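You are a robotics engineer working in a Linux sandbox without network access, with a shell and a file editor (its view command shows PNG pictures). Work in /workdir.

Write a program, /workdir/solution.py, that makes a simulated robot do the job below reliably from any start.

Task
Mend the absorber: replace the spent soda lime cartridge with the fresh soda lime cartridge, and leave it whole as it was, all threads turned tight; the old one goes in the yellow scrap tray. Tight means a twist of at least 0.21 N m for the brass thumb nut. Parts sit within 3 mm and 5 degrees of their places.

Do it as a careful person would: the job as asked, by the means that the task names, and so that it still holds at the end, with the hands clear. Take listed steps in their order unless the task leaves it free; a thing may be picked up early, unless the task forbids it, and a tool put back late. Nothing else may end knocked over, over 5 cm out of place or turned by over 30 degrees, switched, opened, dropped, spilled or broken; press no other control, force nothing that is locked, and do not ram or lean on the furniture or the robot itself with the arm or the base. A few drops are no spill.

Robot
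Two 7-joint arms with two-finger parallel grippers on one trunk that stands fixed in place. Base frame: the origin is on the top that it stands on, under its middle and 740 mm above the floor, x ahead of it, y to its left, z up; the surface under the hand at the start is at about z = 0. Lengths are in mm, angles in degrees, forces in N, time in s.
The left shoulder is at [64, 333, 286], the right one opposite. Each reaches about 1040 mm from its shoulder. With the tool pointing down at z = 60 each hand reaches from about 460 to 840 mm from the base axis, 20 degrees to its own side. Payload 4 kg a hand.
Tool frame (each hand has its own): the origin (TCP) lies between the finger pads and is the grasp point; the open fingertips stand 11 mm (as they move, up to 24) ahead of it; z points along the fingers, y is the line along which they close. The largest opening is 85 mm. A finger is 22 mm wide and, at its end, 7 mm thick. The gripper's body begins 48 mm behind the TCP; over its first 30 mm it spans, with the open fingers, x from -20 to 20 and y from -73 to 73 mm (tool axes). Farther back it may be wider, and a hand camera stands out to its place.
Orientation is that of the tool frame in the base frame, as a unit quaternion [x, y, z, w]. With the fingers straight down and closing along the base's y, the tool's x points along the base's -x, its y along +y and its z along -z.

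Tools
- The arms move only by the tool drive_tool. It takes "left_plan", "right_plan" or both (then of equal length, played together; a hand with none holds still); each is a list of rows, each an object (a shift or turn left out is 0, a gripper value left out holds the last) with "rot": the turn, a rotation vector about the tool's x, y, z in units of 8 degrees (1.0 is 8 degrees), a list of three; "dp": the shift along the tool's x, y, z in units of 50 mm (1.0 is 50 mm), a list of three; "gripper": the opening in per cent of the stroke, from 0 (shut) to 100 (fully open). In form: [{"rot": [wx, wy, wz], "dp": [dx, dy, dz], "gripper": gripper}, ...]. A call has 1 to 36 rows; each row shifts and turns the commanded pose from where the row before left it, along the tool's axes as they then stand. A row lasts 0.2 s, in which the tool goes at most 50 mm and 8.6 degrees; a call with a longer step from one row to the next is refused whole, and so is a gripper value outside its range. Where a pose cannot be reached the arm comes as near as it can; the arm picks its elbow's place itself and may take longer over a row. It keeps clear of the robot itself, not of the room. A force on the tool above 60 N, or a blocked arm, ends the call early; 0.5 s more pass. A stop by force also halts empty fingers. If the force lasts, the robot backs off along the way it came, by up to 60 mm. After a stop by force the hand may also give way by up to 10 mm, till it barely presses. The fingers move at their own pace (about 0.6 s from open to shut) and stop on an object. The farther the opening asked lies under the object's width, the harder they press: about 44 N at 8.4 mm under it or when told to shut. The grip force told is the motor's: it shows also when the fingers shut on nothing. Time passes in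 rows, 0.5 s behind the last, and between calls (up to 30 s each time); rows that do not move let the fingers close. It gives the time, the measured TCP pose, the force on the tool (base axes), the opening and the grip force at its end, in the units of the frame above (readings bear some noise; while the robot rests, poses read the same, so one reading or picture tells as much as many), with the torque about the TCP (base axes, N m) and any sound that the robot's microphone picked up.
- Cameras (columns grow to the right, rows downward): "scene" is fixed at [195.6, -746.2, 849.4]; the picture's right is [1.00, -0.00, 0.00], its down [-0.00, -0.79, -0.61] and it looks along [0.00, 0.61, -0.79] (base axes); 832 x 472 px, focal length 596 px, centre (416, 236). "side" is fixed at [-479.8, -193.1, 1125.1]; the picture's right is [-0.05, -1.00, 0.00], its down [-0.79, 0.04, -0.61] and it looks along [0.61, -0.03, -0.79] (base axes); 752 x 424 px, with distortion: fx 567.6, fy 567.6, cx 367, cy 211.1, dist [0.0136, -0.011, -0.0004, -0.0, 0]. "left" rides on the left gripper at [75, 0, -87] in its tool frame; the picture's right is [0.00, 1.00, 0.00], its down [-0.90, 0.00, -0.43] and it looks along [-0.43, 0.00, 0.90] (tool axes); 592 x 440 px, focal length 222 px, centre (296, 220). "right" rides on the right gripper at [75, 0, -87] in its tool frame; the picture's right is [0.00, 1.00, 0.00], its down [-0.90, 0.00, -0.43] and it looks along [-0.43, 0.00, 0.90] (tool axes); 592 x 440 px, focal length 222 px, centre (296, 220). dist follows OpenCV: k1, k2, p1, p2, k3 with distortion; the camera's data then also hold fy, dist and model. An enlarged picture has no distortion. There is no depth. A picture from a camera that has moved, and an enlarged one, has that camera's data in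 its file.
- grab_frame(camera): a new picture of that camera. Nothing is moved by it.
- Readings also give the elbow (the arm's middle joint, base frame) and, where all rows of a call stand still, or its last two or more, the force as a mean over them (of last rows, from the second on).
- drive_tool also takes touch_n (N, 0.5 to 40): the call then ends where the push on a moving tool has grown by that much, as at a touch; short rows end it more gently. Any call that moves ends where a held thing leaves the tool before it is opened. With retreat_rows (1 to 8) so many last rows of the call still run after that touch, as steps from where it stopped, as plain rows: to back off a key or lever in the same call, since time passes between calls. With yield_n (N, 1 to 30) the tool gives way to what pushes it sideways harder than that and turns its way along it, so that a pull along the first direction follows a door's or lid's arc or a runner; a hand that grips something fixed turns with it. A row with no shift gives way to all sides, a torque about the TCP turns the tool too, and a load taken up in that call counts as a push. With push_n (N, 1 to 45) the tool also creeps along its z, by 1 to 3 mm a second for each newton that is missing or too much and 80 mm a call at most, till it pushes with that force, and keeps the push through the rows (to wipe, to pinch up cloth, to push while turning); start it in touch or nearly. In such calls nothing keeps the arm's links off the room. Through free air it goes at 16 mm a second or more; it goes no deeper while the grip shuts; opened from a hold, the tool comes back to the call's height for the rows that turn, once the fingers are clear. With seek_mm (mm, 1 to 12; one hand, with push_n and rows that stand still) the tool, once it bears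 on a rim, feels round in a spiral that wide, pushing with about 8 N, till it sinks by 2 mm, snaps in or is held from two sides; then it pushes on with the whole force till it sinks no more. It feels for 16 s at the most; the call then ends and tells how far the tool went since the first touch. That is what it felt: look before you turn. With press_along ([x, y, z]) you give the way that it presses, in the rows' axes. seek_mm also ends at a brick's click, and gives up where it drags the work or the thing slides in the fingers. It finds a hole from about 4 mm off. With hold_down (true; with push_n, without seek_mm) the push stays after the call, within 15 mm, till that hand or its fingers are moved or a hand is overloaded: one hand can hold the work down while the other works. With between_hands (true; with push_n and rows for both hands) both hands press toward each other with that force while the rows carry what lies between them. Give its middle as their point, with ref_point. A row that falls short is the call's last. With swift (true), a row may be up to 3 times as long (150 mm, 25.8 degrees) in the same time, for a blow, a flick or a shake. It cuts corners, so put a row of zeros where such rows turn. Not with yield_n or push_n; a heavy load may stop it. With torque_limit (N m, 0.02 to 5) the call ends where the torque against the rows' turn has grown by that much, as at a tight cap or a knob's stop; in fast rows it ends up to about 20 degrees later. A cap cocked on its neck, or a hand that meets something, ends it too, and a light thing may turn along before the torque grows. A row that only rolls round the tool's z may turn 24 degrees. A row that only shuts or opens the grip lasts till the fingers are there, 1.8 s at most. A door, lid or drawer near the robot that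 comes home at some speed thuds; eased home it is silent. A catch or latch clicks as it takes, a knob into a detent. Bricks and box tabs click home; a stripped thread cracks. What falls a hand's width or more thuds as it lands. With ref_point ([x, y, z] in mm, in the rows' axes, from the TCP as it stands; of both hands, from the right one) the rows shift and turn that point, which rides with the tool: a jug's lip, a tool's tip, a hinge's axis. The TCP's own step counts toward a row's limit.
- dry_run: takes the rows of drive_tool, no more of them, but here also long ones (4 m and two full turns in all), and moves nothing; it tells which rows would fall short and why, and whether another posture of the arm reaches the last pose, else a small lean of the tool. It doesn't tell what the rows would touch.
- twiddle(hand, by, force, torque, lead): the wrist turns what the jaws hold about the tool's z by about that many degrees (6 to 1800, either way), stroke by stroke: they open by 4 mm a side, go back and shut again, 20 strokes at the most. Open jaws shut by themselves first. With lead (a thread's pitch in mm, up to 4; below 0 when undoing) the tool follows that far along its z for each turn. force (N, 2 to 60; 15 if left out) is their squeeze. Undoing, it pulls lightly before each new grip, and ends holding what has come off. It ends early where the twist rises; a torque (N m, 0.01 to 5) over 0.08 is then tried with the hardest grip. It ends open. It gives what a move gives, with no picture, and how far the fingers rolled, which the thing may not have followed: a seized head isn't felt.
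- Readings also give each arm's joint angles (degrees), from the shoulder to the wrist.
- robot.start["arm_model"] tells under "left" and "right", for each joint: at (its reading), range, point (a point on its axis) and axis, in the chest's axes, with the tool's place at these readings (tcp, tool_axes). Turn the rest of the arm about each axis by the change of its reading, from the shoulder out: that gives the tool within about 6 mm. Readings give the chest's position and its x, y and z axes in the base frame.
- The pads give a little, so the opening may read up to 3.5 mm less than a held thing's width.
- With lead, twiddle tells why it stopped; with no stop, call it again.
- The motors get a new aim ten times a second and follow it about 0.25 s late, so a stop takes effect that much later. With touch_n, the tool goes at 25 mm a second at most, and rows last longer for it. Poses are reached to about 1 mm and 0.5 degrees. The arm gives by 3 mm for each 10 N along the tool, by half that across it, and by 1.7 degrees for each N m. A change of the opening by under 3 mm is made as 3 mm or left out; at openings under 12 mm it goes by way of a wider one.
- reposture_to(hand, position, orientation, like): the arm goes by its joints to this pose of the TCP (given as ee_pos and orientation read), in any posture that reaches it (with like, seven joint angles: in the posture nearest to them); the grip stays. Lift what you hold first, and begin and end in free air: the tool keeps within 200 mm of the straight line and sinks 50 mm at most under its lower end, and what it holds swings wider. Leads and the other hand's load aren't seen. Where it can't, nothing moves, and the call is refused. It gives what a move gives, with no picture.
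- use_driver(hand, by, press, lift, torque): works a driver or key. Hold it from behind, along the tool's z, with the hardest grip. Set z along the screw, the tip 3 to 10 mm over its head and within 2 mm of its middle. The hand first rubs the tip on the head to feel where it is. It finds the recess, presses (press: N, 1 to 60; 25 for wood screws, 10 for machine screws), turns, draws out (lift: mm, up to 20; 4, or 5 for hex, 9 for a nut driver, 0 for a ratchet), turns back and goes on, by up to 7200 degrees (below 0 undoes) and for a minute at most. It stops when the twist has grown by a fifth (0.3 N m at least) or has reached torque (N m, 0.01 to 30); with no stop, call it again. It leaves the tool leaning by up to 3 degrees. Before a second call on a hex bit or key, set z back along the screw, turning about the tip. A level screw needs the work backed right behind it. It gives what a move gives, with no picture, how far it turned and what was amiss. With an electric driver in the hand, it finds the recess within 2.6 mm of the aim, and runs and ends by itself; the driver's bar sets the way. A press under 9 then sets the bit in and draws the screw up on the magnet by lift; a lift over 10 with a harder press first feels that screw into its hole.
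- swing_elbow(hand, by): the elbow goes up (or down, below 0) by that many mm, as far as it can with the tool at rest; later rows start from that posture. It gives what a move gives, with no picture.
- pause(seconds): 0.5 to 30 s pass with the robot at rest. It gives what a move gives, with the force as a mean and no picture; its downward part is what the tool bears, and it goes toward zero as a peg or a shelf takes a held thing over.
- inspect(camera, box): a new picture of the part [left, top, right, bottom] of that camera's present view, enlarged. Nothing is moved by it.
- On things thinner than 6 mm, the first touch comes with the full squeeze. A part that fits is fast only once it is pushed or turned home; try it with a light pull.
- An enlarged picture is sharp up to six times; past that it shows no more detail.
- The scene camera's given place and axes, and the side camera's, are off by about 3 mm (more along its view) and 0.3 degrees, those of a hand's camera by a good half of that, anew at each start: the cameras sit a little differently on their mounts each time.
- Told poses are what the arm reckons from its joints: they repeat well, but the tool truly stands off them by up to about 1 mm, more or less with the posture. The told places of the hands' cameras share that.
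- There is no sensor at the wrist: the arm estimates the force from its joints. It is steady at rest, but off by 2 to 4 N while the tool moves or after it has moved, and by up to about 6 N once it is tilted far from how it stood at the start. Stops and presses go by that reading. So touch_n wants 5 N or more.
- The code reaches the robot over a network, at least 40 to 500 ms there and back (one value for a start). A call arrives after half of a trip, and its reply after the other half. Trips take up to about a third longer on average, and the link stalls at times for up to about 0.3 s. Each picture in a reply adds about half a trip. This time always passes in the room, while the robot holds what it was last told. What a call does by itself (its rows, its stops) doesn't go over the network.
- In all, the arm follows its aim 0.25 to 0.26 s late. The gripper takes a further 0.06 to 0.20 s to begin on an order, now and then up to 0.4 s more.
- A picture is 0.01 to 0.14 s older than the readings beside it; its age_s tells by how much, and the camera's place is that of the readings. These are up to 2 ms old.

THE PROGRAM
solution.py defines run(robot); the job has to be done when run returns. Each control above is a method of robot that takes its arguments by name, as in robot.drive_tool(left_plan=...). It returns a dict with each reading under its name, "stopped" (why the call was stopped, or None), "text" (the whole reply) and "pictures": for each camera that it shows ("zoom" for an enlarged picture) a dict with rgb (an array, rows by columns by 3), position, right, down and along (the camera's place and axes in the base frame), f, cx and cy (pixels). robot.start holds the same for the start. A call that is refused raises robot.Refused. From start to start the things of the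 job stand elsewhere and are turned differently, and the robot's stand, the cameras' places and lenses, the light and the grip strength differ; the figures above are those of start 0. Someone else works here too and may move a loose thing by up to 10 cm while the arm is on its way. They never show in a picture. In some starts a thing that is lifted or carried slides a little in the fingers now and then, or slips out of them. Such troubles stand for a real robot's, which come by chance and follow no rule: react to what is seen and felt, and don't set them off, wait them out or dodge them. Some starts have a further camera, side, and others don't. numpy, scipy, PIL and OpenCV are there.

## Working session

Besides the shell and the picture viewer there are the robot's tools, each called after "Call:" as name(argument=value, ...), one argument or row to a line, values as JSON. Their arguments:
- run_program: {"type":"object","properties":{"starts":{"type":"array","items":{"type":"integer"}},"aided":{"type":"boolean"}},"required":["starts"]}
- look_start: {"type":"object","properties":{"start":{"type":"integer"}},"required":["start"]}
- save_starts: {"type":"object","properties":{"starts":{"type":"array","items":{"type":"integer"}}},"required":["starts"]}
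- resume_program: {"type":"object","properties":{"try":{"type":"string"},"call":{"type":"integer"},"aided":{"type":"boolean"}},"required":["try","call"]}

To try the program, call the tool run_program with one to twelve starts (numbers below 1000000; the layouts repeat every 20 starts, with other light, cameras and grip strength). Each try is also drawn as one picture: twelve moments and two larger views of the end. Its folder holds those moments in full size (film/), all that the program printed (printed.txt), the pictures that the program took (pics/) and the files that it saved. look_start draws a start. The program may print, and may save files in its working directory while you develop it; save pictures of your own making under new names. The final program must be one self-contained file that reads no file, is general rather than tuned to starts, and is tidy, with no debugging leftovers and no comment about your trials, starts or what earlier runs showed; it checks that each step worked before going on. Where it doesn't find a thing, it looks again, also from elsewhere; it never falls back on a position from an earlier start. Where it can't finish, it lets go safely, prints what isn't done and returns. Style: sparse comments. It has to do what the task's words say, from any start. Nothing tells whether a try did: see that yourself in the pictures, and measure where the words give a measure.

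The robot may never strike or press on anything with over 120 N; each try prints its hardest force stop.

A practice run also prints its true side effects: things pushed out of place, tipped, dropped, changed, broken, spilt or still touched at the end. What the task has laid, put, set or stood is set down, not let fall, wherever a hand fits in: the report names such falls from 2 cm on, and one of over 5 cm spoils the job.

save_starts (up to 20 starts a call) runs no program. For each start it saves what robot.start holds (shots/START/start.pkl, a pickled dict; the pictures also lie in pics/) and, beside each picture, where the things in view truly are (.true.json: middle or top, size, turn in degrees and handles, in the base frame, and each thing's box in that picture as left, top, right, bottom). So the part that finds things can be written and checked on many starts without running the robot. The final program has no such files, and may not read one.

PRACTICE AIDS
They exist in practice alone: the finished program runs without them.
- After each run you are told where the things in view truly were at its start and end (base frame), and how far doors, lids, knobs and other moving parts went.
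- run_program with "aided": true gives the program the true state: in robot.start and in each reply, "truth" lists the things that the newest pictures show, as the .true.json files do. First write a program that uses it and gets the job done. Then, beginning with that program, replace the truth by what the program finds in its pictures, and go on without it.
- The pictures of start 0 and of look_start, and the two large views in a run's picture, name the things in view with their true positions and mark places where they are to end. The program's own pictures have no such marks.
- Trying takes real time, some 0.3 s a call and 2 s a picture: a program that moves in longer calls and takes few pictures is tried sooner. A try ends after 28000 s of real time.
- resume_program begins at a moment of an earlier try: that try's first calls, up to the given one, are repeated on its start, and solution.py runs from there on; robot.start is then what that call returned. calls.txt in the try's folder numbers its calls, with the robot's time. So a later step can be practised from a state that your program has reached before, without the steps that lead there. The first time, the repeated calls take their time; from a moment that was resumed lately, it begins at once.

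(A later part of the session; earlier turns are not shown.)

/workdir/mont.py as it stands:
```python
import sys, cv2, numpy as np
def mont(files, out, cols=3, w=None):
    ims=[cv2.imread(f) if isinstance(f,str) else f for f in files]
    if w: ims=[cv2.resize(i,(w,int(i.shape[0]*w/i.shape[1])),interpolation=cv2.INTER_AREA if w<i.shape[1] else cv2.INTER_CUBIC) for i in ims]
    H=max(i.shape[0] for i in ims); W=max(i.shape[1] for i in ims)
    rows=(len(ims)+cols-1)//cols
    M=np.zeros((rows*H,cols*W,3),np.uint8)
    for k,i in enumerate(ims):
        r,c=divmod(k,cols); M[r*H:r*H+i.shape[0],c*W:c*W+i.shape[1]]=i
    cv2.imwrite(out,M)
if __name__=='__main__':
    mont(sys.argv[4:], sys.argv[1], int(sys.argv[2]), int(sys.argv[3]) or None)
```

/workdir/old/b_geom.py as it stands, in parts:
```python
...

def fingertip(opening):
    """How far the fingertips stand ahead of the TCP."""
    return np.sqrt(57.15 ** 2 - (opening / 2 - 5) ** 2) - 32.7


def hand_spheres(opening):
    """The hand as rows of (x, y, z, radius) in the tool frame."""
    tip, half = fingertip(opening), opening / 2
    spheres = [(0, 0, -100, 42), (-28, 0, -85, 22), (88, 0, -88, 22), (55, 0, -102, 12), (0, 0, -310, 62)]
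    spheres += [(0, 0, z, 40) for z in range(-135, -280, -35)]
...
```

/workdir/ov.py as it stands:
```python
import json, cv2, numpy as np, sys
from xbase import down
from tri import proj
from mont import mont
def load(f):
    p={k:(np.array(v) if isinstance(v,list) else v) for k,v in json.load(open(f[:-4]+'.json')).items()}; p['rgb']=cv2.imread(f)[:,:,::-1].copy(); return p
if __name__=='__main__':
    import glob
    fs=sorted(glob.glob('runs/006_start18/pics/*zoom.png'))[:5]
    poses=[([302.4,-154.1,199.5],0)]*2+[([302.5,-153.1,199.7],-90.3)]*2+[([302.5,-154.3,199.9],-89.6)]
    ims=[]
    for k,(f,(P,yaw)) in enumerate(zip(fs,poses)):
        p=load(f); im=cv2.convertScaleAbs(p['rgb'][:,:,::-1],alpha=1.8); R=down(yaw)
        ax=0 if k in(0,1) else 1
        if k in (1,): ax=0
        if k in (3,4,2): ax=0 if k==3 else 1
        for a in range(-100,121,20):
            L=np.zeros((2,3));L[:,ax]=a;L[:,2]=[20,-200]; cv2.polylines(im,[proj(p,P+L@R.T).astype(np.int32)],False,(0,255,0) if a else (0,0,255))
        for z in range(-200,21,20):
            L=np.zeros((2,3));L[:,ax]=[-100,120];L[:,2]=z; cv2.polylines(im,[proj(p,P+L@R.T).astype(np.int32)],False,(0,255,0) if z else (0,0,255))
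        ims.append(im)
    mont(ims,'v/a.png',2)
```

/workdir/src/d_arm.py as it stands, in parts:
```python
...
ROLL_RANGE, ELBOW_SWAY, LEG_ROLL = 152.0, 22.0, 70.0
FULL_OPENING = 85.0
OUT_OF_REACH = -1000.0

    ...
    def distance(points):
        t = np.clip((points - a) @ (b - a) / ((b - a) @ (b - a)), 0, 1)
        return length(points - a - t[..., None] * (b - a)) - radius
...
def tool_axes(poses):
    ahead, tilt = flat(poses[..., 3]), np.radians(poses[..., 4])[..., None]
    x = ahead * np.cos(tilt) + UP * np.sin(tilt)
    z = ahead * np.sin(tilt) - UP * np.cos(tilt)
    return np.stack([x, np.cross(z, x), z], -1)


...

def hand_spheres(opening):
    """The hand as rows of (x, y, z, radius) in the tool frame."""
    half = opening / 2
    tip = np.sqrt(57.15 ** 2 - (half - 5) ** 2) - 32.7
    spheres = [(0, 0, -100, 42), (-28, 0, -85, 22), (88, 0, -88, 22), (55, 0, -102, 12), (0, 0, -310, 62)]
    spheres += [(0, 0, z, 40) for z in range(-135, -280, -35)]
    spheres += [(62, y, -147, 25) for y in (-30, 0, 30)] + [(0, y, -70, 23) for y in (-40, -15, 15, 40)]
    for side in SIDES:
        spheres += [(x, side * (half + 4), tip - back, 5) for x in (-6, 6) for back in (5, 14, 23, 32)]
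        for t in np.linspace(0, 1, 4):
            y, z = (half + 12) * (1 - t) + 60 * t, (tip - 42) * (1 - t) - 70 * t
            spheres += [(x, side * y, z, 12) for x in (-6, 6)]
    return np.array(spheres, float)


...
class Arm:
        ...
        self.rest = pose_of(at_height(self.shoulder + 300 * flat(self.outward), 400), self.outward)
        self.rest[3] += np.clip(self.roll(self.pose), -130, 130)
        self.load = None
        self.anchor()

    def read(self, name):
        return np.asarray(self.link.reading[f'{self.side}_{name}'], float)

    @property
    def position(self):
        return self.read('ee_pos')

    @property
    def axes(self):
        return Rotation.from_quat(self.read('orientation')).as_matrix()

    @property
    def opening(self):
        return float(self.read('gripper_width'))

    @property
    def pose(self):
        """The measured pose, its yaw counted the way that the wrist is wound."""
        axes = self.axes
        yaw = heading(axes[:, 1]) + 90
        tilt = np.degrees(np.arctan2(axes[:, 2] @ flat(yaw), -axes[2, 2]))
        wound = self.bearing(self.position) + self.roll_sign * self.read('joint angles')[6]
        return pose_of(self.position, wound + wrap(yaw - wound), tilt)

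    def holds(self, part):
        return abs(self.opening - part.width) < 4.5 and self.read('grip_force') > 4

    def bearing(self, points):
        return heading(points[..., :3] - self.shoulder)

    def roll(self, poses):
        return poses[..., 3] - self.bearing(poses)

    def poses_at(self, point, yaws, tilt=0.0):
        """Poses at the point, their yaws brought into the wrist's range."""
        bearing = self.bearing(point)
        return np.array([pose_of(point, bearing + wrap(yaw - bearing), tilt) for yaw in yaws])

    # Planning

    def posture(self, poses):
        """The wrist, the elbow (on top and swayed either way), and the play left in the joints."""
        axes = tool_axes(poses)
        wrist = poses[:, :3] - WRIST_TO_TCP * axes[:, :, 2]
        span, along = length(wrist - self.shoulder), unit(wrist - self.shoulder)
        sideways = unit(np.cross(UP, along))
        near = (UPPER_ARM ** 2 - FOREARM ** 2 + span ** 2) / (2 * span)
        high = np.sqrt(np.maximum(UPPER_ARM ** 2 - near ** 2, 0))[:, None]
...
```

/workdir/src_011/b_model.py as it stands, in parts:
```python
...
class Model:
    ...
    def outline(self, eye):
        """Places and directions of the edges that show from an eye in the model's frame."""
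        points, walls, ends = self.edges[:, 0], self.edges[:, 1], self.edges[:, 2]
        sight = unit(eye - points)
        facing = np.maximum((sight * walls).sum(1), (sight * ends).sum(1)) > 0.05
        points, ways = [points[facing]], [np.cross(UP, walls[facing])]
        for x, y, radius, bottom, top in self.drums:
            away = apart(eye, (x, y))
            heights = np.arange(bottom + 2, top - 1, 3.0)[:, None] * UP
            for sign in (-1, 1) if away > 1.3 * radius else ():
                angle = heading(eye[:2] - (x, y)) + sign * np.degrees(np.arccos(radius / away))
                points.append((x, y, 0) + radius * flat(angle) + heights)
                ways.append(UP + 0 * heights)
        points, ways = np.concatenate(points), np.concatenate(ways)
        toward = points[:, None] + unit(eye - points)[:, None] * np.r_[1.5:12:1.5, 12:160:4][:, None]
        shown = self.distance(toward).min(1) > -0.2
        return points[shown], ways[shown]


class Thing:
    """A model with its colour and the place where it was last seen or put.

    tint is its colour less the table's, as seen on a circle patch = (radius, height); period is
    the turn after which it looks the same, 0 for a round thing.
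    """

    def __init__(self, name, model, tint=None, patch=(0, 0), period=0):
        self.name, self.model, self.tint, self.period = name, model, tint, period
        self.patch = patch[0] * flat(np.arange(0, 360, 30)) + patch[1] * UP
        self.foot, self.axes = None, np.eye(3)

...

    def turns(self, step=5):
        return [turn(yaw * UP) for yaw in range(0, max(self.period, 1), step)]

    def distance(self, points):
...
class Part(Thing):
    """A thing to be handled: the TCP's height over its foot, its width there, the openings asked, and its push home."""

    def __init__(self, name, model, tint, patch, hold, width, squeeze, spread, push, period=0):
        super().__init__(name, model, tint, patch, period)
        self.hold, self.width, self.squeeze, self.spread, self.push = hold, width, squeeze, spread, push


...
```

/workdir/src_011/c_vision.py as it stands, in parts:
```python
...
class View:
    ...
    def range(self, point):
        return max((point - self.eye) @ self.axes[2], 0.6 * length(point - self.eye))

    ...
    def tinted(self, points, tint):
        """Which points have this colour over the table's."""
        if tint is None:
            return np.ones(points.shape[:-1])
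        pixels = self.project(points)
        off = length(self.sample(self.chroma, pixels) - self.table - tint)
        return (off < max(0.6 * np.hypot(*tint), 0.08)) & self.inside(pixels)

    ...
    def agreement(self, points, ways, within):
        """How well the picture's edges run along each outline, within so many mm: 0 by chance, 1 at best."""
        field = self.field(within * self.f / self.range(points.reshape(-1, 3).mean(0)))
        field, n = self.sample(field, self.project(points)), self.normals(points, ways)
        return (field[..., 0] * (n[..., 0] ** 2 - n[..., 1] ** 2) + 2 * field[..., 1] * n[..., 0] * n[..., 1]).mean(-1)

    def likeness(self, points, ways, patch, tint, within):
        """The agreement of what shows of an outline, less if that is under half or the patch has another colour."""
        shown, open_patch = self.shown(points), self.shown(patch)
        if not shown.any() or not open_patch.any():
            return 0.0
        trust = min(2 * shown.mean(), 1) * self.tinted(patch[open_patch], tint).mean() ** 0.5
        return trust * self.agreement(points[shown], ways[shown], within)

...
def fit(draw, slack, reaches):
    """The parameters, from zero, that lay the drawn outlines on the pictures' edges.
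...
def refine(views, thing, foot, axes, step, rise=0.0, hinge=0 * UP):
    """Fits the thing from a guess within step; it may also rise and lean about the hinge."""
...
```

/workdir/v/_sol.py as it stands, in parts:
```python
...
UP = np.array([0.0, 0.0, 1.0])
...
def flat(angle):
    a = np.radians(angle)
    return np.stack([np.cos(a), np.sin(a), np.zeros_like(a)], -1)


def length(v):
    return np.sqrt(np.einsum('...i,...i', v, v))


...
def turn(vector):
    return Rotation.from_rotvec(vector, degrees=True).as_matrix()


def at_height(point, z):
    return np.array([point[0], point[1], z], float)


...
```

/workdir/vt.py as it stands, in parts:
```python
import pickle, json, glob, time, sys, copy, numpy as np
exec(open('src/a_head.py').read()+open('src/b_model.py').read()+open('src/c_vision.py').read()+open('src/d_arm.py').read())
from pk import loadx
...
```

```bash
cd /workdir && cat src/z_debug.py sv.py lg.sh fall.sh && cat fake.py && ls runs | tail -15
```

```text
# ---- DEBUG
import pickle as _pk, time as _tm, traceback as _tb
np.set_printoptions(suppress=True, precision=1, linewidth=250, floatmode='fixed')
_log = open('log.txt', 'w'); _S = dict(n=0, pic=0, truth=[], job=None, k=0)
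def _L(*a): print(*a, file=_log, flush=True)
_call = Link.call
def _dcall(self, name, **k):
    r = _call(self, name, **k); _S['n'] += 1
    if r.get('truth'): _S['truth'] = r['truth']
    side = 'right' if 'right_plan' in k or k.get('hand') == 'right' or k.get('camera') == 'right' else 'left'
    rows = k.get(side + '_plan'); g = [round(x['gripper'] * .85) for x in rows or [] if 'gripper' in x]
    opts = {a: (round(b, 2) if isinstance(b, float) else b) for a, b in k.items() if a not in ('left_plan', 'right_plan', 'box', 'hand')}
    job = _S['job']
    if name == 'inspect': _L(f"#{_S['n']} inspect {k['camera']}"); return r
    arm = [a for a in job.arms if a.side == side][0]
    _L(f"#{_S['n']} t{r['t']:.0f} {name[:5]} {side[0]} n{len(rows or [])} g{g} {opts or ''} -> {arm.pose} w{arm.opening:.1f} F{arm.read('wrist_force')} Mz{arm.read('moment')[2]:.2f} q3 {arm.read('joint angles')[2]:.0f}", (r['stopped'] or '')[:70])
    if name == 'twiddle' or 'push_n' in k or 'sound' in r['text']: _L('   NOTE', ' | '.join(l[:150] for l in r['text'].split('\n') if not l.startswith(('t:', 'left_', 'right_', 'chest', 'hardest', 'stops so', 'truth'))))
    return r
Link.call = _dcall
_NAMES = {'thumb nut': 'brass thumb nut', 'clamp lid': 'clamp lid', 'seal ring': 'seal ring', 'spent cartridge': 'spent soda lime cartridge', 'fresh cartridge': 'fresh soda lime cartridge', 'scrap tray': 'scrap tray', 'leaflet': 'leaflet', 'absorber': 'clamp lid'}
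_search = search
def search(views, thing, feet, turns, step, **f):
    t0 = _tm.process_time(); r = _search(views, thing, feet, turns, step, **f); _S['k'] += 1
    ts = [t for t in _S['truth'] if t['name'] == _NAMES[thing.name] and 'centre' in t]; tr = ''
    if ts:
        t = min(ts, key=lambda t: apart(t['centre'], r[1])); tr = f"true {t['centre'][:2]} z{t['foot_top_z'][0]} yaw{t['yaw']} tilt{t['tilt']}"
    _L(f"   S{_S['k']} {thing.name} v{len(views)} score {r[0]:.2f} {r[1]} yaw{heading(r[2][:, 0]):.1f} lean{np.degrees(np.arccos(min(r[2][2, 2], 1))):.1f} cpu{_tm.process_time() - t0:.1f} {tr}")
    _pk.dump(dict(pics=[v.raw for v in views] if len(views) == 1 else [v.tag for v in views], shifts=[v.shift for v in views], table=views[0].table, screens=[v.screens for v in views], name=thing.name, feet=np.float32(feet) if len(feet) < 3000 else None,
                  turns=turns, step=step, f=f, r=r, truth=_S['truth']), open(f"s{_S['k']:03d}.pkl", 'wb'))
    return r
_refine = refine
def refine(views, thing, foot, axes, step, **f):
    r = _refine(views, thing, foot, axes, step, **f)
    if f.get('rise') == 0.2: _L(f'   H0 {r[0]:.2f} off', (r[1] - foot) @ _S['job'].arm.axes)
    return r
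_vinit = View.__init__
def _dv(self, picture, shift=0.0, *a):
    _vinit(self, picture, shift, *a); self.shift = shift; self.tag = _S['n']
    self.raw = dict(picture); self.raw['rgb'] = cv2.imencode('.png', picture['rgb'])[1]
View.__init__ = _dv
def _wrap(name):
    f = getattr(Job, name)
    def g(self, *a, **k):
        _S['job'] = self
        _L(f'> {name}', *[x.name if isinstance(x, Thing) else f'{x.kind}{x.foot}' if isinstance(x, Place) else x for x in a if not callable(x)])
        try: r = f(self, *a, **k)
        except Setback as e: _L(f'! {name}: {e}'); raise
        if name == 'calibrate': _L('  cal', self.absorber.foot, self.absorber.yaw, self.main.camera.shift, self.main.camera.table * 100)
        if name in ('aim_load', 'lower'): _L('  =', r)
        return r
    setattr(Job, name, g)
for _n in 'find_absorber calibrate hunt take put aim_load lower recover run_down tighten unscrew withdraw'.split(): _wrap(_n)
_run = run
def run(robot):
    try: _run(robot)
    except Exception as e: _L(_tb.format_exc()); print('CRASH', repr(e))
    finally: _L('END'); print('cpu', round(_tm.process_time()))
_print = print
def print(*a, **k):
    if 'file' in k: return _print(*a, **k)
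    _print('PRINT', *a, file=_log, flush=True)
    if a and a[0] != 'done:': _print(*a)
"""Shows saved searches: python3 sv.py cols RUN:k ..."""
import pickle, sys, glob, json, time, numpy as np
src=''.join(open(f'src/{n}.py').read() for n in 'a_head b_model c_vision d_arm e_job'.split())
exec(src)
from mont import mont
from ov import load
np.set_printoptions(suppress=True, precision=2, linewidth=200)
class Rb: pass
rb=Rb(); rb.start=pickle.load(open('shots/0/start.pkl','rb')); J=Job(rb)
TH={t.name:t for t in J.loose+[J.absorber,J.leaflet]}
def get(run,k):
    d=pickle.load(open(f'runs/{run}/s{k:03d}.pkl','rb')); pics=[]
    for p in d['pics']:
        if isinstance(p,dict): p=dict(p); p['rgb']=cv2.imdecode(p['rgb'],1)
        else: p=pic(run,p)
        pics.append(p)
    d['pics']=pics; d['views']=[View(p,s,d['table']) for p,s in zip(pics,d['shifts'])]; d['thing']=TH[d['name']]
    for v,sc in zip(d['views'],d.get('screens',[])): v.screens=sc
    return d
def pic(run,call):
    calls=[l.split() for l in open(f'runs/{run}/calls.txt')]; ins=[int(c[0]) for c in calls if c[3]=='inspect']
    return load(sorted(glob.glob(f'runs/{run}/pics/*zoom.png'))[ins.index(call)])
def draw(p,v,pts=None,col=(0,255,0),im=None):
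    if im is None: im=cv2.convertScaleAbs(p['rgb'][:,:,::-1],alpha=1.25)
    for q in v.project(pts) if pts is not None else []:
        if abs(q).max()<5000: cv2.circle(im,tuple(((q+0.5)*16-8).astype(int)),14,col,-1,cv2.LINE_AA,4)
    return im
def show(d,r=None,label=''):
    sc,foot,axes=r or d['r']; ims=[]
    for p,v in zip(d['pics'],d['views']):
        pts,_=d['thing'].model.outline((v.eye-foot)@axes); im=draw(p,v,foot+pts[::2]@axes.T)
        cv2.putText(im,f"{label} {d['name']} {sc:.2f}",(5,20),0,0.6,(0,0,255),2); ims.append(cv2.resize(im,(592,440)))
    return ims
if __name__=='__main__':
    ims=[]
    for a in sys.argv[2:]:
        run,ks=a.split(':')
        for k in ks.split(','): ims+=show(get(run,int(k)),label=k)
    mont(ims,'v/a.png',int(sys.argv[1]))
#!/bin/bash
# lg.sh RUN FROM TO : log lines between calls
awk -v a=$2 -v b=$3 '/^#/{n=substr($1,2)+0} n>=a && n<=b' runs/$1/log.txt | grep -v "inspect\|TEXT t:" | sed 's/  */ /g; s/ cpu[0-9.]*//; s/\[ /[/g; s/ drive//; s/ g\[\]//; s/stopped in row \([0-9]*\) (.* hand): /R\1 /; s/the force on the tool changed.*/touch/; s/ q3 -\?[0-9]*//; s/ lean0.0//; s/ yaw0.0//; '"s/'//g" | cut -c1-${4:-150}
#!/bin/bash
cd /workdir
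(timeout 560 python3 fake.py 0 1 2 3 4 5 6 7 8 9 > v/f1.txt 2>&1 &) ; sleep 2; timeout 560 python3 fake.py 10 11 12 13 14 15 16 17 18 19 > v/f2.txt 2>&1; while pgrep -f fake.py >/dev/null; do sleep 1; done; cat v/f1.txt v/f2.txt | uniq -c | sed 's/^ *1 //; s/thumL>se h100 thumL>se h100//; s/h100 //g; s/seal.>se clam.>se//'
"""Kinematic stand-in: true vision, exact moves, min-norm IK."""
import pickle, json, glob, sys, time, traceback, numpy as np
src=''.join(open(f'src/{n}.py').read() for n in 'a_head b_model c_vision d_arm e_job'.split())
open('v/_sol.py','w').write(src); sys.path.insert(0,'v')
import _sol as S
from _sol import *
np.set_printoptions(suppress=True, precision=0, linewidth=200)
def truth(i):
    T={}
    for f in glob.glob(f'shots/{i}/pics/*.true.json'):
        for t in json.load(open(f))['things']:
            if t['name']=='leaflet' and t['yaw']>0: continue
            T[t['name']]=t
    return T
class Kin:
    def __init__(s,start,side):
        M=start['arm_model'][side]; c=np.array(start['chest position'])
        s.P=np.array(M['point'])+c; s.AX=np.array(M['axis']); s.Q0=np.array(M['at'],float); s.TCP=np.array(M['tcp'])+c; s.R0=np.array(M['tool_axes']).T
        s.q=s.Q0.copy(); s.x,s.R=s.fk(s.q)[2:]; s.w=85.; s.held=None; s.lim=np.array(M['range'],float)
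    def fk(s,q):
        R=np.eye(3); t=np.zeros(3); ps=[];ax=[]
        for p,a,d in zip(s.P,s.AX,q-s.Q0):
            ps.append(R@p+t); ax.append(R@a); T=turn(a*d); t=t+R@(p-T@p); R=R@T
        return np.array(ps),np.array(ax),R@s.TCP+t,R@s.R0
    def ik(s):
        for it in range(3):
            p,a,x,R=s.fk(s.q); J=np.vstack([np.cross(a,x-p).T/1000,a.T])
            e=np.r_[(s.x-x)/1000,Rotation.from_matrix(s.R@R.T).as_rotvec()]
            s.q=s.q+np.degrees(J.T@np.linalg.solve(J@J.T+1e-6*np.eye(6),e))
        s.J=J; s.pts=p
    def swing(s,by):
        s.ik(); z0=s.pts[3][2]
        for _ in range(60):
            n=np.linalg.svd(s.J)[2][-1]; z=s.pts[3][2]; d=s.fk(s.q+0.1*n)[0][3][2]-z
            s.q=s.q+2*n*np.sign(d*by); s.ik()
            if abs(s.pts[3][2]-z0)>=abs(by) or (s.pts[3][2]-z)*np.sign(by)<0.02: break
class Fake:
    class Refused(Exception): pass
    def __init__(s,i):
        s.start=pickle.load(open(f'shots/{i}/start.pkl','rb')); s.T=truth(i); s.k={a:Kin(s.start,a) for a in ('left','right')}; s.t=0; s.calls=0; s.pics=0; s.swings=0
        s.worst=(1e9,''); s.job=None; s.step=''; s.qmax=np.zeros(7); s.turned={}
        for k in s.k.values(): k.ik()
    def reply(s,stopped=None,text=''):
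        s.calls+=1; s.t+=0.4; r=dict(t=s.t,stopped=stopped,text=text)
        for a,k in s.k.items():
            r.update({a+'_ee_pos':k.x.copy(),a+'_orientation':Rotation.from_matrix(k.R).as_quat(),a+'_gripper_width':k.w,a+'_grip_force':30 if k.held else 0,a+'_joint angles':k.q.copy(),a+'_elbow':k.pts[3],a+'_wrist_force':np.zeros(3),a+'_moment':np.zeros(3)})
        return r
    def check(s,a,k):
        p=k.pts; t=np.linspace(0,1,8)[:,None]; pts=np.vstack([p[2]+t*(p[3]-p[2]),p[3]+t*(p[5]-p[3]),p[5]+0.6*t*(k.x-p[5])])
        o=s.k['left' if a=='right' else 'right'].pts; ox=s.k['left' if a=='right' else 'right'].x
        sh=dict(mast=BODY[1],head=BODY[2],up=rod(o[1],o[3],48),fore=rod(o[3],o[5],48),hand=rod(o[5],ox,48),base=rod(o[0]*(1,1,0),o[1],48))
        for n,f in sh.items():
            g=f(pts).min()-46
            if g<s.worst[0]: s.worst=(round(g),n,a,s.step[:18])
        s.qmax=np.maximum(s.qmax,abs(k.q))
    def drive_tool(s,left_plan=None,right_plan=None,touch_n=None,push_n=None,seek_mm=None,press_along=None,torque_limit=None):
        a='left' if left_plan else 'right'; k=s.k[a]; rows=left_plan or right_plan; assert 1<=len(rows)<=36
        s.t+=0.5
        for r in rows:
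            dp=np.array(r.get('dp',[0,0,0]))*50; rot=np.array(r.get('rot',[0,0,0]))*8
            assert length(dp)<=50.01 and (length(rot)<=8.6 or (abs(rot[:2]).max()==0 and length(rot)<=24)),r
            s.t+=max(0.2,length(dp)/25 if touch_n else 0)
            x=k.x+k.R@dp
            if k.held:
                h=k.held; foot=x+h.off; R=k.R@turn(rot); onstud=h in s.job.nuts and min(apart(foot,s.job.seat(n).foot) for n in s.job.nuts)<3
                if onstud:
                    s.turned[h]=s.turned.get(h,0)-rot[2]
                    if s.turned[h]<2350 and dp[2]<-1 and touch_n: return s.reply('touch')
                floor=THREAD_Z if onstud else s.job.seat(h).foot[2] if apart(foot,s.C)<3 else 4 if s.job.tray.distance(at_height(foot,10))<0 else 0
                if touch_n and dp[2]>0 and foot[2]<floor: k.x=x+(floor-foot[2])*UP; s.true[h]=k.x+h.off; k.ik(); return s.reply('touch')
                s.true[h]=foot.copy(); s.yaw[h]=s.yaw[h]+heading(R[:,1])-heading(k.R[:,1])
            k.x=x; k.R=k.R@turn(rot); k.ik(); s.check(a,k)
            if 'gripper' in r:
                assert 0<=r['gripper']<=100
                k.w=r['gripper']*0.85; k.held=None; s.t+=0.5*(len(r)==1)
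                for p in s.job.loose[1:]:
                    if length(s.true[p]+p.hold*UP-k.x)<6 and k.w<p.width: k.w=p.width-1; k.held=p; p.off=s.true[p]-k.x
        return s.reply()
    def swing_elbow(s,hand,by): s.k[hand].swing(by); s.t+=2; s.swings+=1; return s.reply()
    def twiddle(s,hand,by,lead,force,torque):
        k=s.k[hand]; k.w=41; s.t+=12
        for n in s.job.nuts:
            if apart(s.true[n],k.x)<3: s.true[n][2]=NUT_Z
        k.R=k.R@turn(60*UP); k.ik(); return s.reply(None,'rose to the torque')
    def inspect(s,camera,box):
        s.pics+=1; s.t+=0.3; r=s.reply(); r['pictures']={'zoom':s.start['pictures'][camera]}; return r
def go(i,verbose=False):
    rb=Fake(i); job=rb.job=Job(rb); T=rb.T; C=rb.C=at_height(T['clamp lid']['centre'],0); yaw=T['clamp lid']['yaw']; A=turn(yaw*UP)
    rb.true={job.absorber:C,job.tray:at_height(T['yellow scrap tray']['top'],0),job.fresh:at_height(T['fresh soda lime cartridge']['centre'],0),job.spent:C+30*UP,job.ring:C+90*UP,job.lid:C+102*UP,
      job.nuts[0]:C-54*A[:,0]+114*UP,job.nuts[1]:C+54*A[:,0]+114*UP,job.leaflet:np.array(T['leaflet']['centre'])}
    rb.yaw={t:yaw for t in rb.true}; rb.yaw[job.tray]=T['yellow scrap tray']['yaw']; rb.yaw[job.leaflet]=T['leaflet']['yaw']
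    def fsearch(views,thing,feet,turns,step,**k):
        ok=apart(feet,rb.true[thing]).min()<3*step
        return (0.9 if ok else 0), rb.true[thing].copy(), turn(rb.yaw[thing]*UP)@(turn((60,0,0)) if thing is job.leaflet else np.eye(3))
    S.search=fsearch; S.refine=lambda v,t,f,a,s,**k:(0.9,f,a); S.fit=lambda d,s,r:np.zeros(len(s)); View.agreement=lambda *a:1; View.tinted=lambda s,p,t:np.ones(p.shape[:-1]); View.usual_chroma=lambda *a:np.zeros(2)
    log=[]; put=Job.put
    def lput(self,place,pose):
        log.append(f'{self.arm.load.name[:4]}{self.arm.side[0].upper()}>{place.kind[:2]}'+(str((place.foot-C)@A)[1:-4].replace('.','') if place.kind=='table' else '')+(f't{pose[4]:.0f}' if abs(pose[4])>1 else '')); put(self,place,pose)
    job.put=lput.__get__(job)
    sn=Job.straddle_nut
    def lsn(self,n): r=sn(self,n); log.append(f'h{r[1]:.0f}'); return r
    job.straddle_nut=lsn.__get__(job)
    t0=time.process_time(); res='ok'
    try:
        for name,step in job.steps():
            rb.step=name; step()
            if verbose: print(name,round(rb.t))
        job.withdraw()
    except (Trouble,Setback) as e: res=f'FAIL {name}: {e}'
    except Exception: res='EXC'; traceback.print_exc()
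    print(i,res,'t',round(rb.t),'cpu',round(time.process_time()-t0),'calls',rb.calls,'pics',rb.pics,'sw',rb.swings,'worst',rb.worst,'q',rb.qmax[[1,2,3,5,6]]); print('   ',' '.join(' '.join(log).split()),flush=True)
    return job
if __name__=='__main__':
    for i in map(int,sys.argv[1:]): go(i)
012_start53
012_start55
012_start59
013_start47
013_start53
013_start55
013_start61
013_start65
013_start69
013_start70
013_start74
013_start76
013_start77
013_start78
013_start83
```

```bash
cd /workdir && python3 sv.py 3 013_start65:23,24,25 013_start78:40,41,42 && ./lg.sh 013_start65 140 160 200 | head -40; ./lg.sh 013_start78 228 245 200 | head -40; grep -l "held thing left" runs/*/log.txt | while read f; do echo $f; grep -B3 "held thing left" $f | grep -v inspect | cut -c1-170 | sed 's/  */ /g' | tail -2; done
```

```text
#140 t334 l n11 {touch_n: 9} -> [207.0 -118.6 81.7 -14.8 12.2] w76.8 F[0.6 1.7 0.7] Mz0.11 
 S22 spent cartridge v1 score 0.93 [207.5 -118.2 30.2] true [207.0, -118.0] z30.0 yaw-45.0 tilt0
#142 t335 l n1 g[47] -> [207.4 -118.5 82.0 -14.8 12.0] w55.6 F[1.9 1.0 1.1] Mz0.02 
#143 t338 l n9 {touch_n: 35} -> [206.6 -118.1 121.8 -14.9 12.0] w55.6 F[0.6 0.6 -3.3] Mz-0.14 
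#144 t339 l n5 -> [205.8 -118.1 195.8 -14.9 12.0] w46.8 F[0.8 0.9 -0.9] Mz-0.18 R5 the held thing left the tool; the comman
! take: the spent cartridge did not come up
PRINT spent cartridge: the spent cartridge did not come up
> recover spent cartridge
#145 t340 l n1 g[76] -> [205.7 -118.0 195.6 -14.9 12.0] w76.8 F[0.8 0.9 -0.9] Mz-0.18 
#146 t341 l n1 {touch_n: 30} -> [205.7 -118.0 198.0 -14.9 12.0] w76.8 F[0.6 0.3 -1.3] Mz-0.16 
 S23 spent cartridge v1 score 0.00 [205.7 -123.4 144.2] true [219.0, -122.0] z20.0 yaw-101.0 tilt80
> hunt spent cartridge
#148 t343 l n2 g[85] -> [205.0 -118.1 259.7 -11.9 0.4] w85.2 F[0.8 0.5 -1.3] Mz-0.14 
 S24 spent cartridge v1 score 0.31 [218.1 -121.4 30.0] true [219.0, -122.0] z20.0 yaw-101.0 tilt80
#150 t346 l n9 g[85] -> [205.8 -118.0 259.7 -81.1 -0.0] w85.2 F[1.5 0.7 0.2] Mz-0.13 
#151 t347 l n4 g[85] -> [206.2 -118.1 259.7 -111.9 0.2] w85.2 F[1.4 1.5 -0.2] Mz0.03 
 S25 spent cartridge v1 score 0.57 [204.2 -126.5 30.0] true [219.0, -122.0] z20.0 yaw-101.0 tilt80
> take spent cartridge [204.2 -126.5 82.0 -210.0 -12.0]
#153 t351 l n9 g[76] -> [205.1 -123.6 176.5 -179.7 -8.1] w76.4 F[0.2 0.4 0.1] Mz-0.01 
#154 t352 swing l n0 {by: 17.13} -> [204.8 -123.6 177.3 -179.5 -8.1] w76.4 F[0.8 0.9 0.1] Mz-0.04 
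#155 t354 l n4 g[76] -> [203.6 -127.2 139.1 -210.6 -12.2] w76.4 F[0.6 1.2 0.1] Mz-0.17 
 S26 spent cartridge v1 score 0.19 [210.8 -126.6 28.8] true [219.0, -122.0] z20.0 yaw-101.0 tilt80
! take: the spent cartridge is not where it was
PRINT spent cartridge: the spent cartridge is not where it was
> recover spent cartridge
#157 t355 l n1 g[76] -> [203.8 -127.0 139.4 -210.3 -12.2] w76.4 F[0.4 1.2 -0.3] Mz-0.16 
#158 t358 l n12 {touch_n: 30} -> [204.1 -126.8 197.2 -210.3 -12.2] w76.4 F[1.3 0.5 -0.4] Mz-0.23 
 S27 spent cartridge v1 score 0.30 [200.6 -121.3 28.7] true [219.0, -122.0] z20.0 yaw-101.0 tilt80
> hunt spent cartridge
#160 t360 l n3 g[85] -> [204.1 -126.9 199.0 -192.7 0.2] w85.2 F[0.9 1.1 -1.1] Mz0.11 
#228 t514 l n1 -> [189.5 -263.2 26.7 -75.0 -0.1] w43.6 F[0.9 -1.0 -0.3] Mz-0.01 
 S39 thumb nut v1 score 0.82 [189.6 -262.6 0.0] true [189.0, -263.0] z0.0 yaw91.0 tilt0
#230 t516 l n1 g[20] -> [189.7 -263.1 26.5 -75.0 -0.1] w27.4 F[0.9 -0.7 -0.2] Mz-0.03 
#231 t518 l n5 {touch_n: 35} -> [189.6 -263.3 50.7 -75.0 -0.1] w27.4 F[0.1 -0.9 -0.8] Mz-0.14 
> put seat[204.9 -114.5 120.0] [204.9 -114.5 147.0 -75.2 0.0]
#232 t520 l n9 -> [199.5 -188.6 167.3 -75.0 0.4] w20.5 F[0.0 -1.9 1.3] Mz-0.10 R7 the held thing left the tool; the comman
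! put: R7 the held thing left the tool; the commanded pose is now the measured one
PRINT thumb nut: R7 the held thing left the tool; the commanded pose is now the measured one
> recover thumb nut
#233 t521 l n1 g[44] -> [199.5 -188.4 167.4 -75.0 0.2] w44.3 F[0.0 -1.4 0.5] Mz-0.11 
#234 t522 l n2 {touch_n: 30} -> [199.6 -188.6 173.3 -75.0 0.3] w44.3 F[0.4 -0.8 -0.1] Mz-0.16 
 S40 thumb nut v1 score 0.00 [200.2 -194.5 139.6] true [123.0, -247.0] z-6.0 yaw73.0 tilt90
> hunt thumb nut
#236 t524 l n1 g[85] -> [200.2 -188.0 200.3 -75.0 -0.1] w85.3 F[1.6 -2.4 -0.6] Mz-0.09 
 S41 thumb nut v1 score 0.34 [124.4 -247.0 0.0] true [123.0, -247.0] z-6.0 yaw73.0 tilt90
#238 t527 l n9 g[85] -> [199.7 -187.7 200.5 -9.3 -0.1] w85.3 F[-0.1 -1.0 -0.4] Mz-0.09 
#239 t528 l n2 g[85] -> [199.9 -188.9 200.5 4.9 -0.1] w85.3 F[-0.2 -2.5 0.7] Mz-0.17 
 S42 thumb nut v1 score 0.53 [123.4 -245.7 0.0] true [123.0, -247.0] z-6.0 yaw73.0 tilt90
> take thumb nut [123.4 -245.7 28.2 75.0 -12.0]
#241 t532 l n8 g[44] -> [139.8 -234.8 126.7 60.9 -9.6] w44.6 F[0.1 -0.9 0.3] Mz-0.02 
#242 t534 l n4 g[44] -> [123.0 -246.1 57.9 74.8 -11.9] w44.6 F[0.8 -0.7 0.3] Mz-0.08 
 S43 thumb nut v1 score 0.26 [118.2 -247.2 0.0] true [123.0, -247.0] z-6.0 yaw73.0 tilt90
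! take: the thumb nut is not where it was
PRINT thumb nut: the thumb nut is not where it was
> recover thumb nut
#244 t535 l n1 g[44] -> [122.9 -245.7 58.2 74.8 -11.9] w44.6 F[0.8 -0.8 0.8] Mz-0.06 
#245 t536 l n2 {touch_n: 30} -> [123.2 -245.5 67.3 74.8 -11.9] w44.6 F[0.7 -0.5 1.6] Mz-0.19 
runs/010_start17/log.txt
#335 t909 drive l n4 g[] {'touch_n': 10} -> [ 262.1 -233.9 154.4 30.3 -0.0] w27.9 F[-0.5 -2.1 -3.4] Mz-0.18 q3 39 
#336 t911 drive l n4 g[] {'touch_n': 35} -> [ 262.9 -233.6 170.7 30.0 0.1] w17.6 F[ 0.0 1.6 -3.3] Mz0.02 q3 39 stopped in row 4 (left hand): the held thing left th
runs/012_start20/log.txt
! put: stopped in row 4 (left hand): the held thing left the tool; the commanded pose is now the measured one
PRINT fresh cartridge: stopped in row 4 (left hand): the held thing left the tool; the commanded pose is now the measured one
runs/012_start59/log.txt
! put: stopped in row 6 (right hand): the held thing left the tool; the commanded pose is now the measured one
PRINT fresh cartridge: stopped in row 6 (right hand): the held thing left the tool; the commanded pose is now the measured one
runs/013_start65/log.txt
#143 t338 drive l n9 g[] {'touch_n': 35} -> [ 206.6 -118.1 121.8 -14.9 12.0] w55.6 F[ 0.6 0.6 -3.3] Mz-0.14 q3 15 
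#144 t339 drive l n5 g[] -> [ 205.8 -118.1 195.8 -14.9 12.0] w46.8 F[ 0.8 0.9 -0.9] Mz-0.18 q3 15 stopped in row 5 (left hand): the held thing left the tool; the co
runs/013_start69/log.txt
! put: stopped in row 6 (left hand): the held thing left the tool; the commanded pose is now the measured one
PRINT thumb nut: stopped in row 6 (left hand): the held thing left the tool; the commanded pose is now the measured one
runs/013_start78/log.txt
! put: stopped in row 7 (left hand): the held thing left the tool; the commanded pose is now the measured one
PRINT thumb nut: stopped in row 7 (left hand): the held thing left the tool; the commanded pose is now the measured one
```

View /workdir/v/a.png

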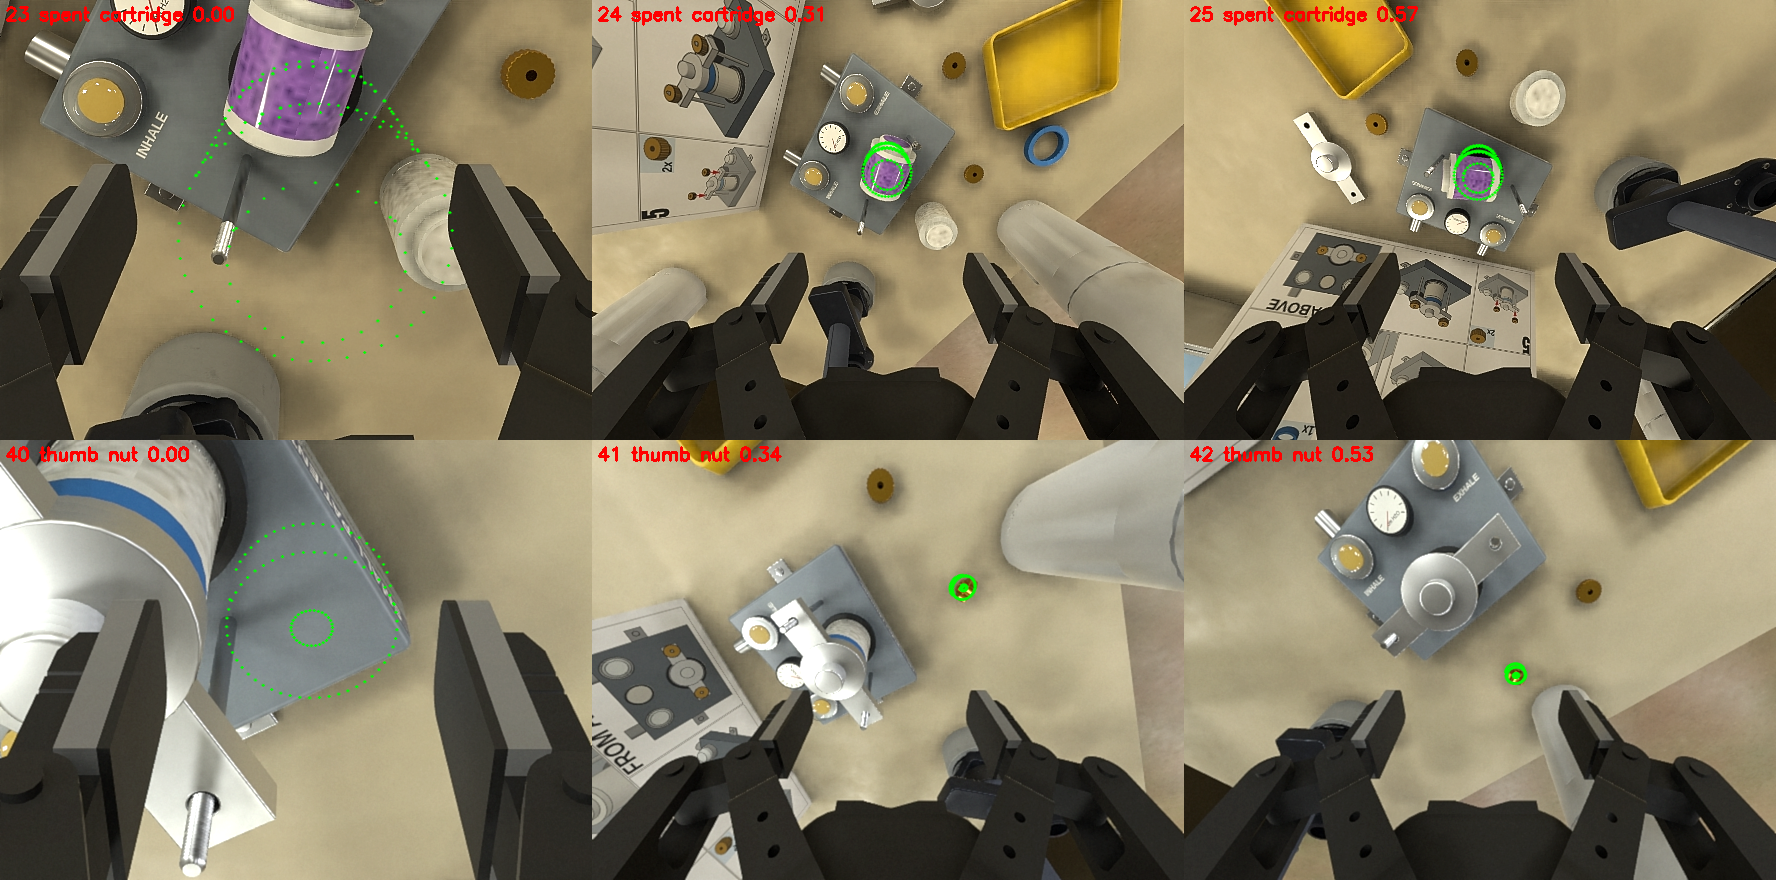

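```bash
cd /workdir && cp -r src src_013 && python3 - <<'EOF'
import re
def sub(path, pairs):
    s = open(path).read()
    for a, b in pairs:
        assert s.count(a) == 1, (path, s.count(a), a)
        s = s.replace(a, b)
    open(path, 'w').write(s)

sub('src/b_model.py', [
('''        shown = self.distance(toward).min(1) > -0.2
        return points[shown], ways[shown]
''', '''        shown = self.distance(toward).min(1) > -0.2
        return points[shown], ways[shown]

    def top_view(self, axes):
        """A few places and directions of the edges that show from above when it is turned so."""
        if axes[2, 2] > 0.8:
            return self.tops[:, 0], np.cross(UP, self.tops[:, 1])
        points, ways = self.outline(1000 * axes[2])
        return points[::len(points) // 50 + 1], ways[::len(points) // 50 + 1]
'''),
('''    def __init__(self, name, model, tint=None, patch=(0, 0), period=0):
        self.name, self.model, self.tint, self.period = name, model, tint, period
        self.patch = patch[0] * flat(np.arange(0, 360, 30)) + patch[1] * UP
''', '''    def __init__(self, name, model, tint=None, patch=(0, 0), period=0):
        self.name, self.model, self.tint, self.patch, self.period = name, model, tint, patch, period
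'''),
('''    def turns(self, step=5):
        return [turn(yaw * UP) for yaw in range(0, max(self.period, 1), step)]
''', '''    @property
    def lean(self):
        return np.degrees(np.arccos(np.clip(self.axes[2, 2], -1, 1)))

    @property
    def fallen(self):
        return self.lean > 3

    @property
    def rims(self):
        return self.foot + self.model.edges[:, 0] @ self.axes.T

    @property
    def middle(self):
        return self.foot + self.model.height / 2 * self.axes[:, 2]

    @property
    def base(self):
        """The point under its middle that is level with its lowest."""
        return at_height(self.middle, self.rims[:, 2].min())

    def turns(self, step=5, lean=0):
        ways = range(0, 360, 90 if self.period else 15) if lean % 180 else [0]
        return [turn(lean * flat(way)) @ turn(yaw * UP) for way in ways for yaw in range(0, max(self.period, 1), step)]

    def tinted_points(self, axes):
        """From its foot, the points that show its colour when it is turned so."""
        radius, height = self.patch
        if axes[2, 2] < 0.7:
            height = min(height, self.model.height / 2)
        return (radius * flat(np.arange(0, 360, 30)) + height * UP) @ axes.T
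'''),
('''    """A thing to be handled: the TCP's height over its foot, its width there, the openings asked, and its push home."""

    def __init__(self, name, model, tint, patch, hold, width, squeeze, spread, push, period=0):
        super().__init__(name, model, tint, patch, period)
        self.hold, self.width, self.squeeze, self.spread, self.push = hold, width, squeeze, spread, push
''', '''    """A thing to be handled.

    hold is the TCP's height over its foot, width its width between the pads, squeeze and spread are
    the openings asked, push is the force that seats it, and most_lean how far it may come to lean.
    """

    def __init__(self, name, model, tint, patch, hold, width, squeeze, spread, push, most_lean=180, period=0):
        super().__init__(name, model, tint, patch, period)
        self.hold, self.width, self.squeeze, self.spread = hold, width, squeeze, spread
        self.push, self.most_lean = push, most_lean
'''),
])

s = open('src/c_vision.py').read()
s = s[:s.index('def refine(')] + '''def refine(views, thing, foot, axes, step, rise=0.0, hinges=()):
    """The (score, foot, axes) fitted from a guess within step; it may also rise, and turn by about the hinges."""
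    outlines = [thing.model.outline((view.eye - foot) @ axes) for view in views]
    hinges = np.array([3 * UP * bool(thing.period), *hinges])

    def placed(p):
        return foot + p[:3], turn(p[3:] @ hinges) @ axes

    def draw(p):
        origin, turned = placed(p)
        return [(view, origin + points @ turned.T, ways @ turned.T) for view, (points, ways) in zip(views, outlines)]

    values = fit(draw, [step, step, rise] + [1] * len(hinges), step * np.array([1.5, 1, 0.7, 0.5, 0.4]))
    origin, turned = placed(values)
    patch = origin + thing.tinted_points(turned)
    scores = [view.likeness(points, ways, patch, thing.tint, step / 2) for view, points, ways in draw(values)]
    return np.mean(sorted(scores)[-2:]), origin, turned


def search(views, thing, guesses, turns, step, pivot=0.0, **freedom):
    """The (score, foot, axes) that fits best, from guesses, step apart, of the point that is pivot above its foot."""
    scores, axis = np.zeros((len(turns), len(guesses))), np.zeros(3)
    for row, axes in zip(scores, turns):
        if length(axes[:, 2] - axis) > 0.1:
            axis = axes[:, 2]
            patches = guesses[:, None] - pivot * axis + thing.tinted_points(axes)
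            shares = [view.tinted(patches, thing.tint).mean(1) for view in views]
        points, ways = thing.model.top_view(axes)
        points, ways = (points - pivot * UP) @ axes.T, ways @ axes.T
        for view, share in zip(views, shares):
            likely = share > 0.3
            if likely.any():
                row[likely] += share[likely] ** 0.5 * view.agreement(guesses[likely, None] + points, ways, step)
    found = []
    for _ in range(4):
        k, i = np.unravel_index(scores.argmax(), scores.shape)
        if found and scores[k, i] <= 0.05:
            break
        found.append(refine(views, thing, guesses[i] - pivot * turns[k][:, 2], turns[k], step, **freedom))
        scores[:, length(guesses - guesses[i]) < 2.5 * step] = 0
    return max(found, key=lambda result: result[0])
'''
open('src/c_vision.py', 'w').write(s)

sub('src/d_arm.py', [
('''def hand_spheres(opening):
    """The hand as rows of (x, y, z, radius) in the tool frame."""
    half = opening / 2
    tip = np.sqrt(57.15 ** 2 - (half - 5) ** 2) - 32.7
''', '''def fingertip(opening):
    """How far the fingers reach ahead of the TCP."""
    return np.sqrt(57.15 ** 2 - (opening / 2 - 5) ** 2) - 32.7


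def hand_spheres(opening):
    """The hand as rows of (x, y, z, radius) in the tool frame."""
    half, tip = opening / 2, fingertip(opening)
'''),
('''FULL_OPENING = 85.0
''', '''FULL_OPENING, HALF_PAD = 85.0, 11.0
'''),
('''    # Planning
''', '''    def righting_tilt(self, axis, axes=None):
        """The tilt at which the tool, now or at these axes, would bring a held thing's axis upright."""
        up = axis @ (self.axes if axes is None else axes)
        return np.degrees(np.arctan2(up[..., 0], -up[..., 2]))

    def load_poses(self, point, yaws, tilt):
        """Poses that rest the load on the point."""
        poses = self.poses_at(point, yaws, tilt)
        turned = tool_axes(poses) @ self.axes.T
        poses[:, :2] -= (turned @ (self.load.middle - self.position))[:, :2]
        poses[:, 2] -= ((self.load.rims - self.position) @ turned[0, 2]).min()
        return poses

    # Planning
'''),
])
EOF
grep -n "patch\|hinge" src/e_job.py
```

```text
396:        hinge, ahead = arm.axes[:, 1], flat(arm.pose[3])
399:        leaning = [turn(by * hinge) @ axes for by in range(-24, 25, 4) for axes in level]
403:        askew = search([view], part, feet, leaning, 2, rise=2, hinge=hinge)
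```

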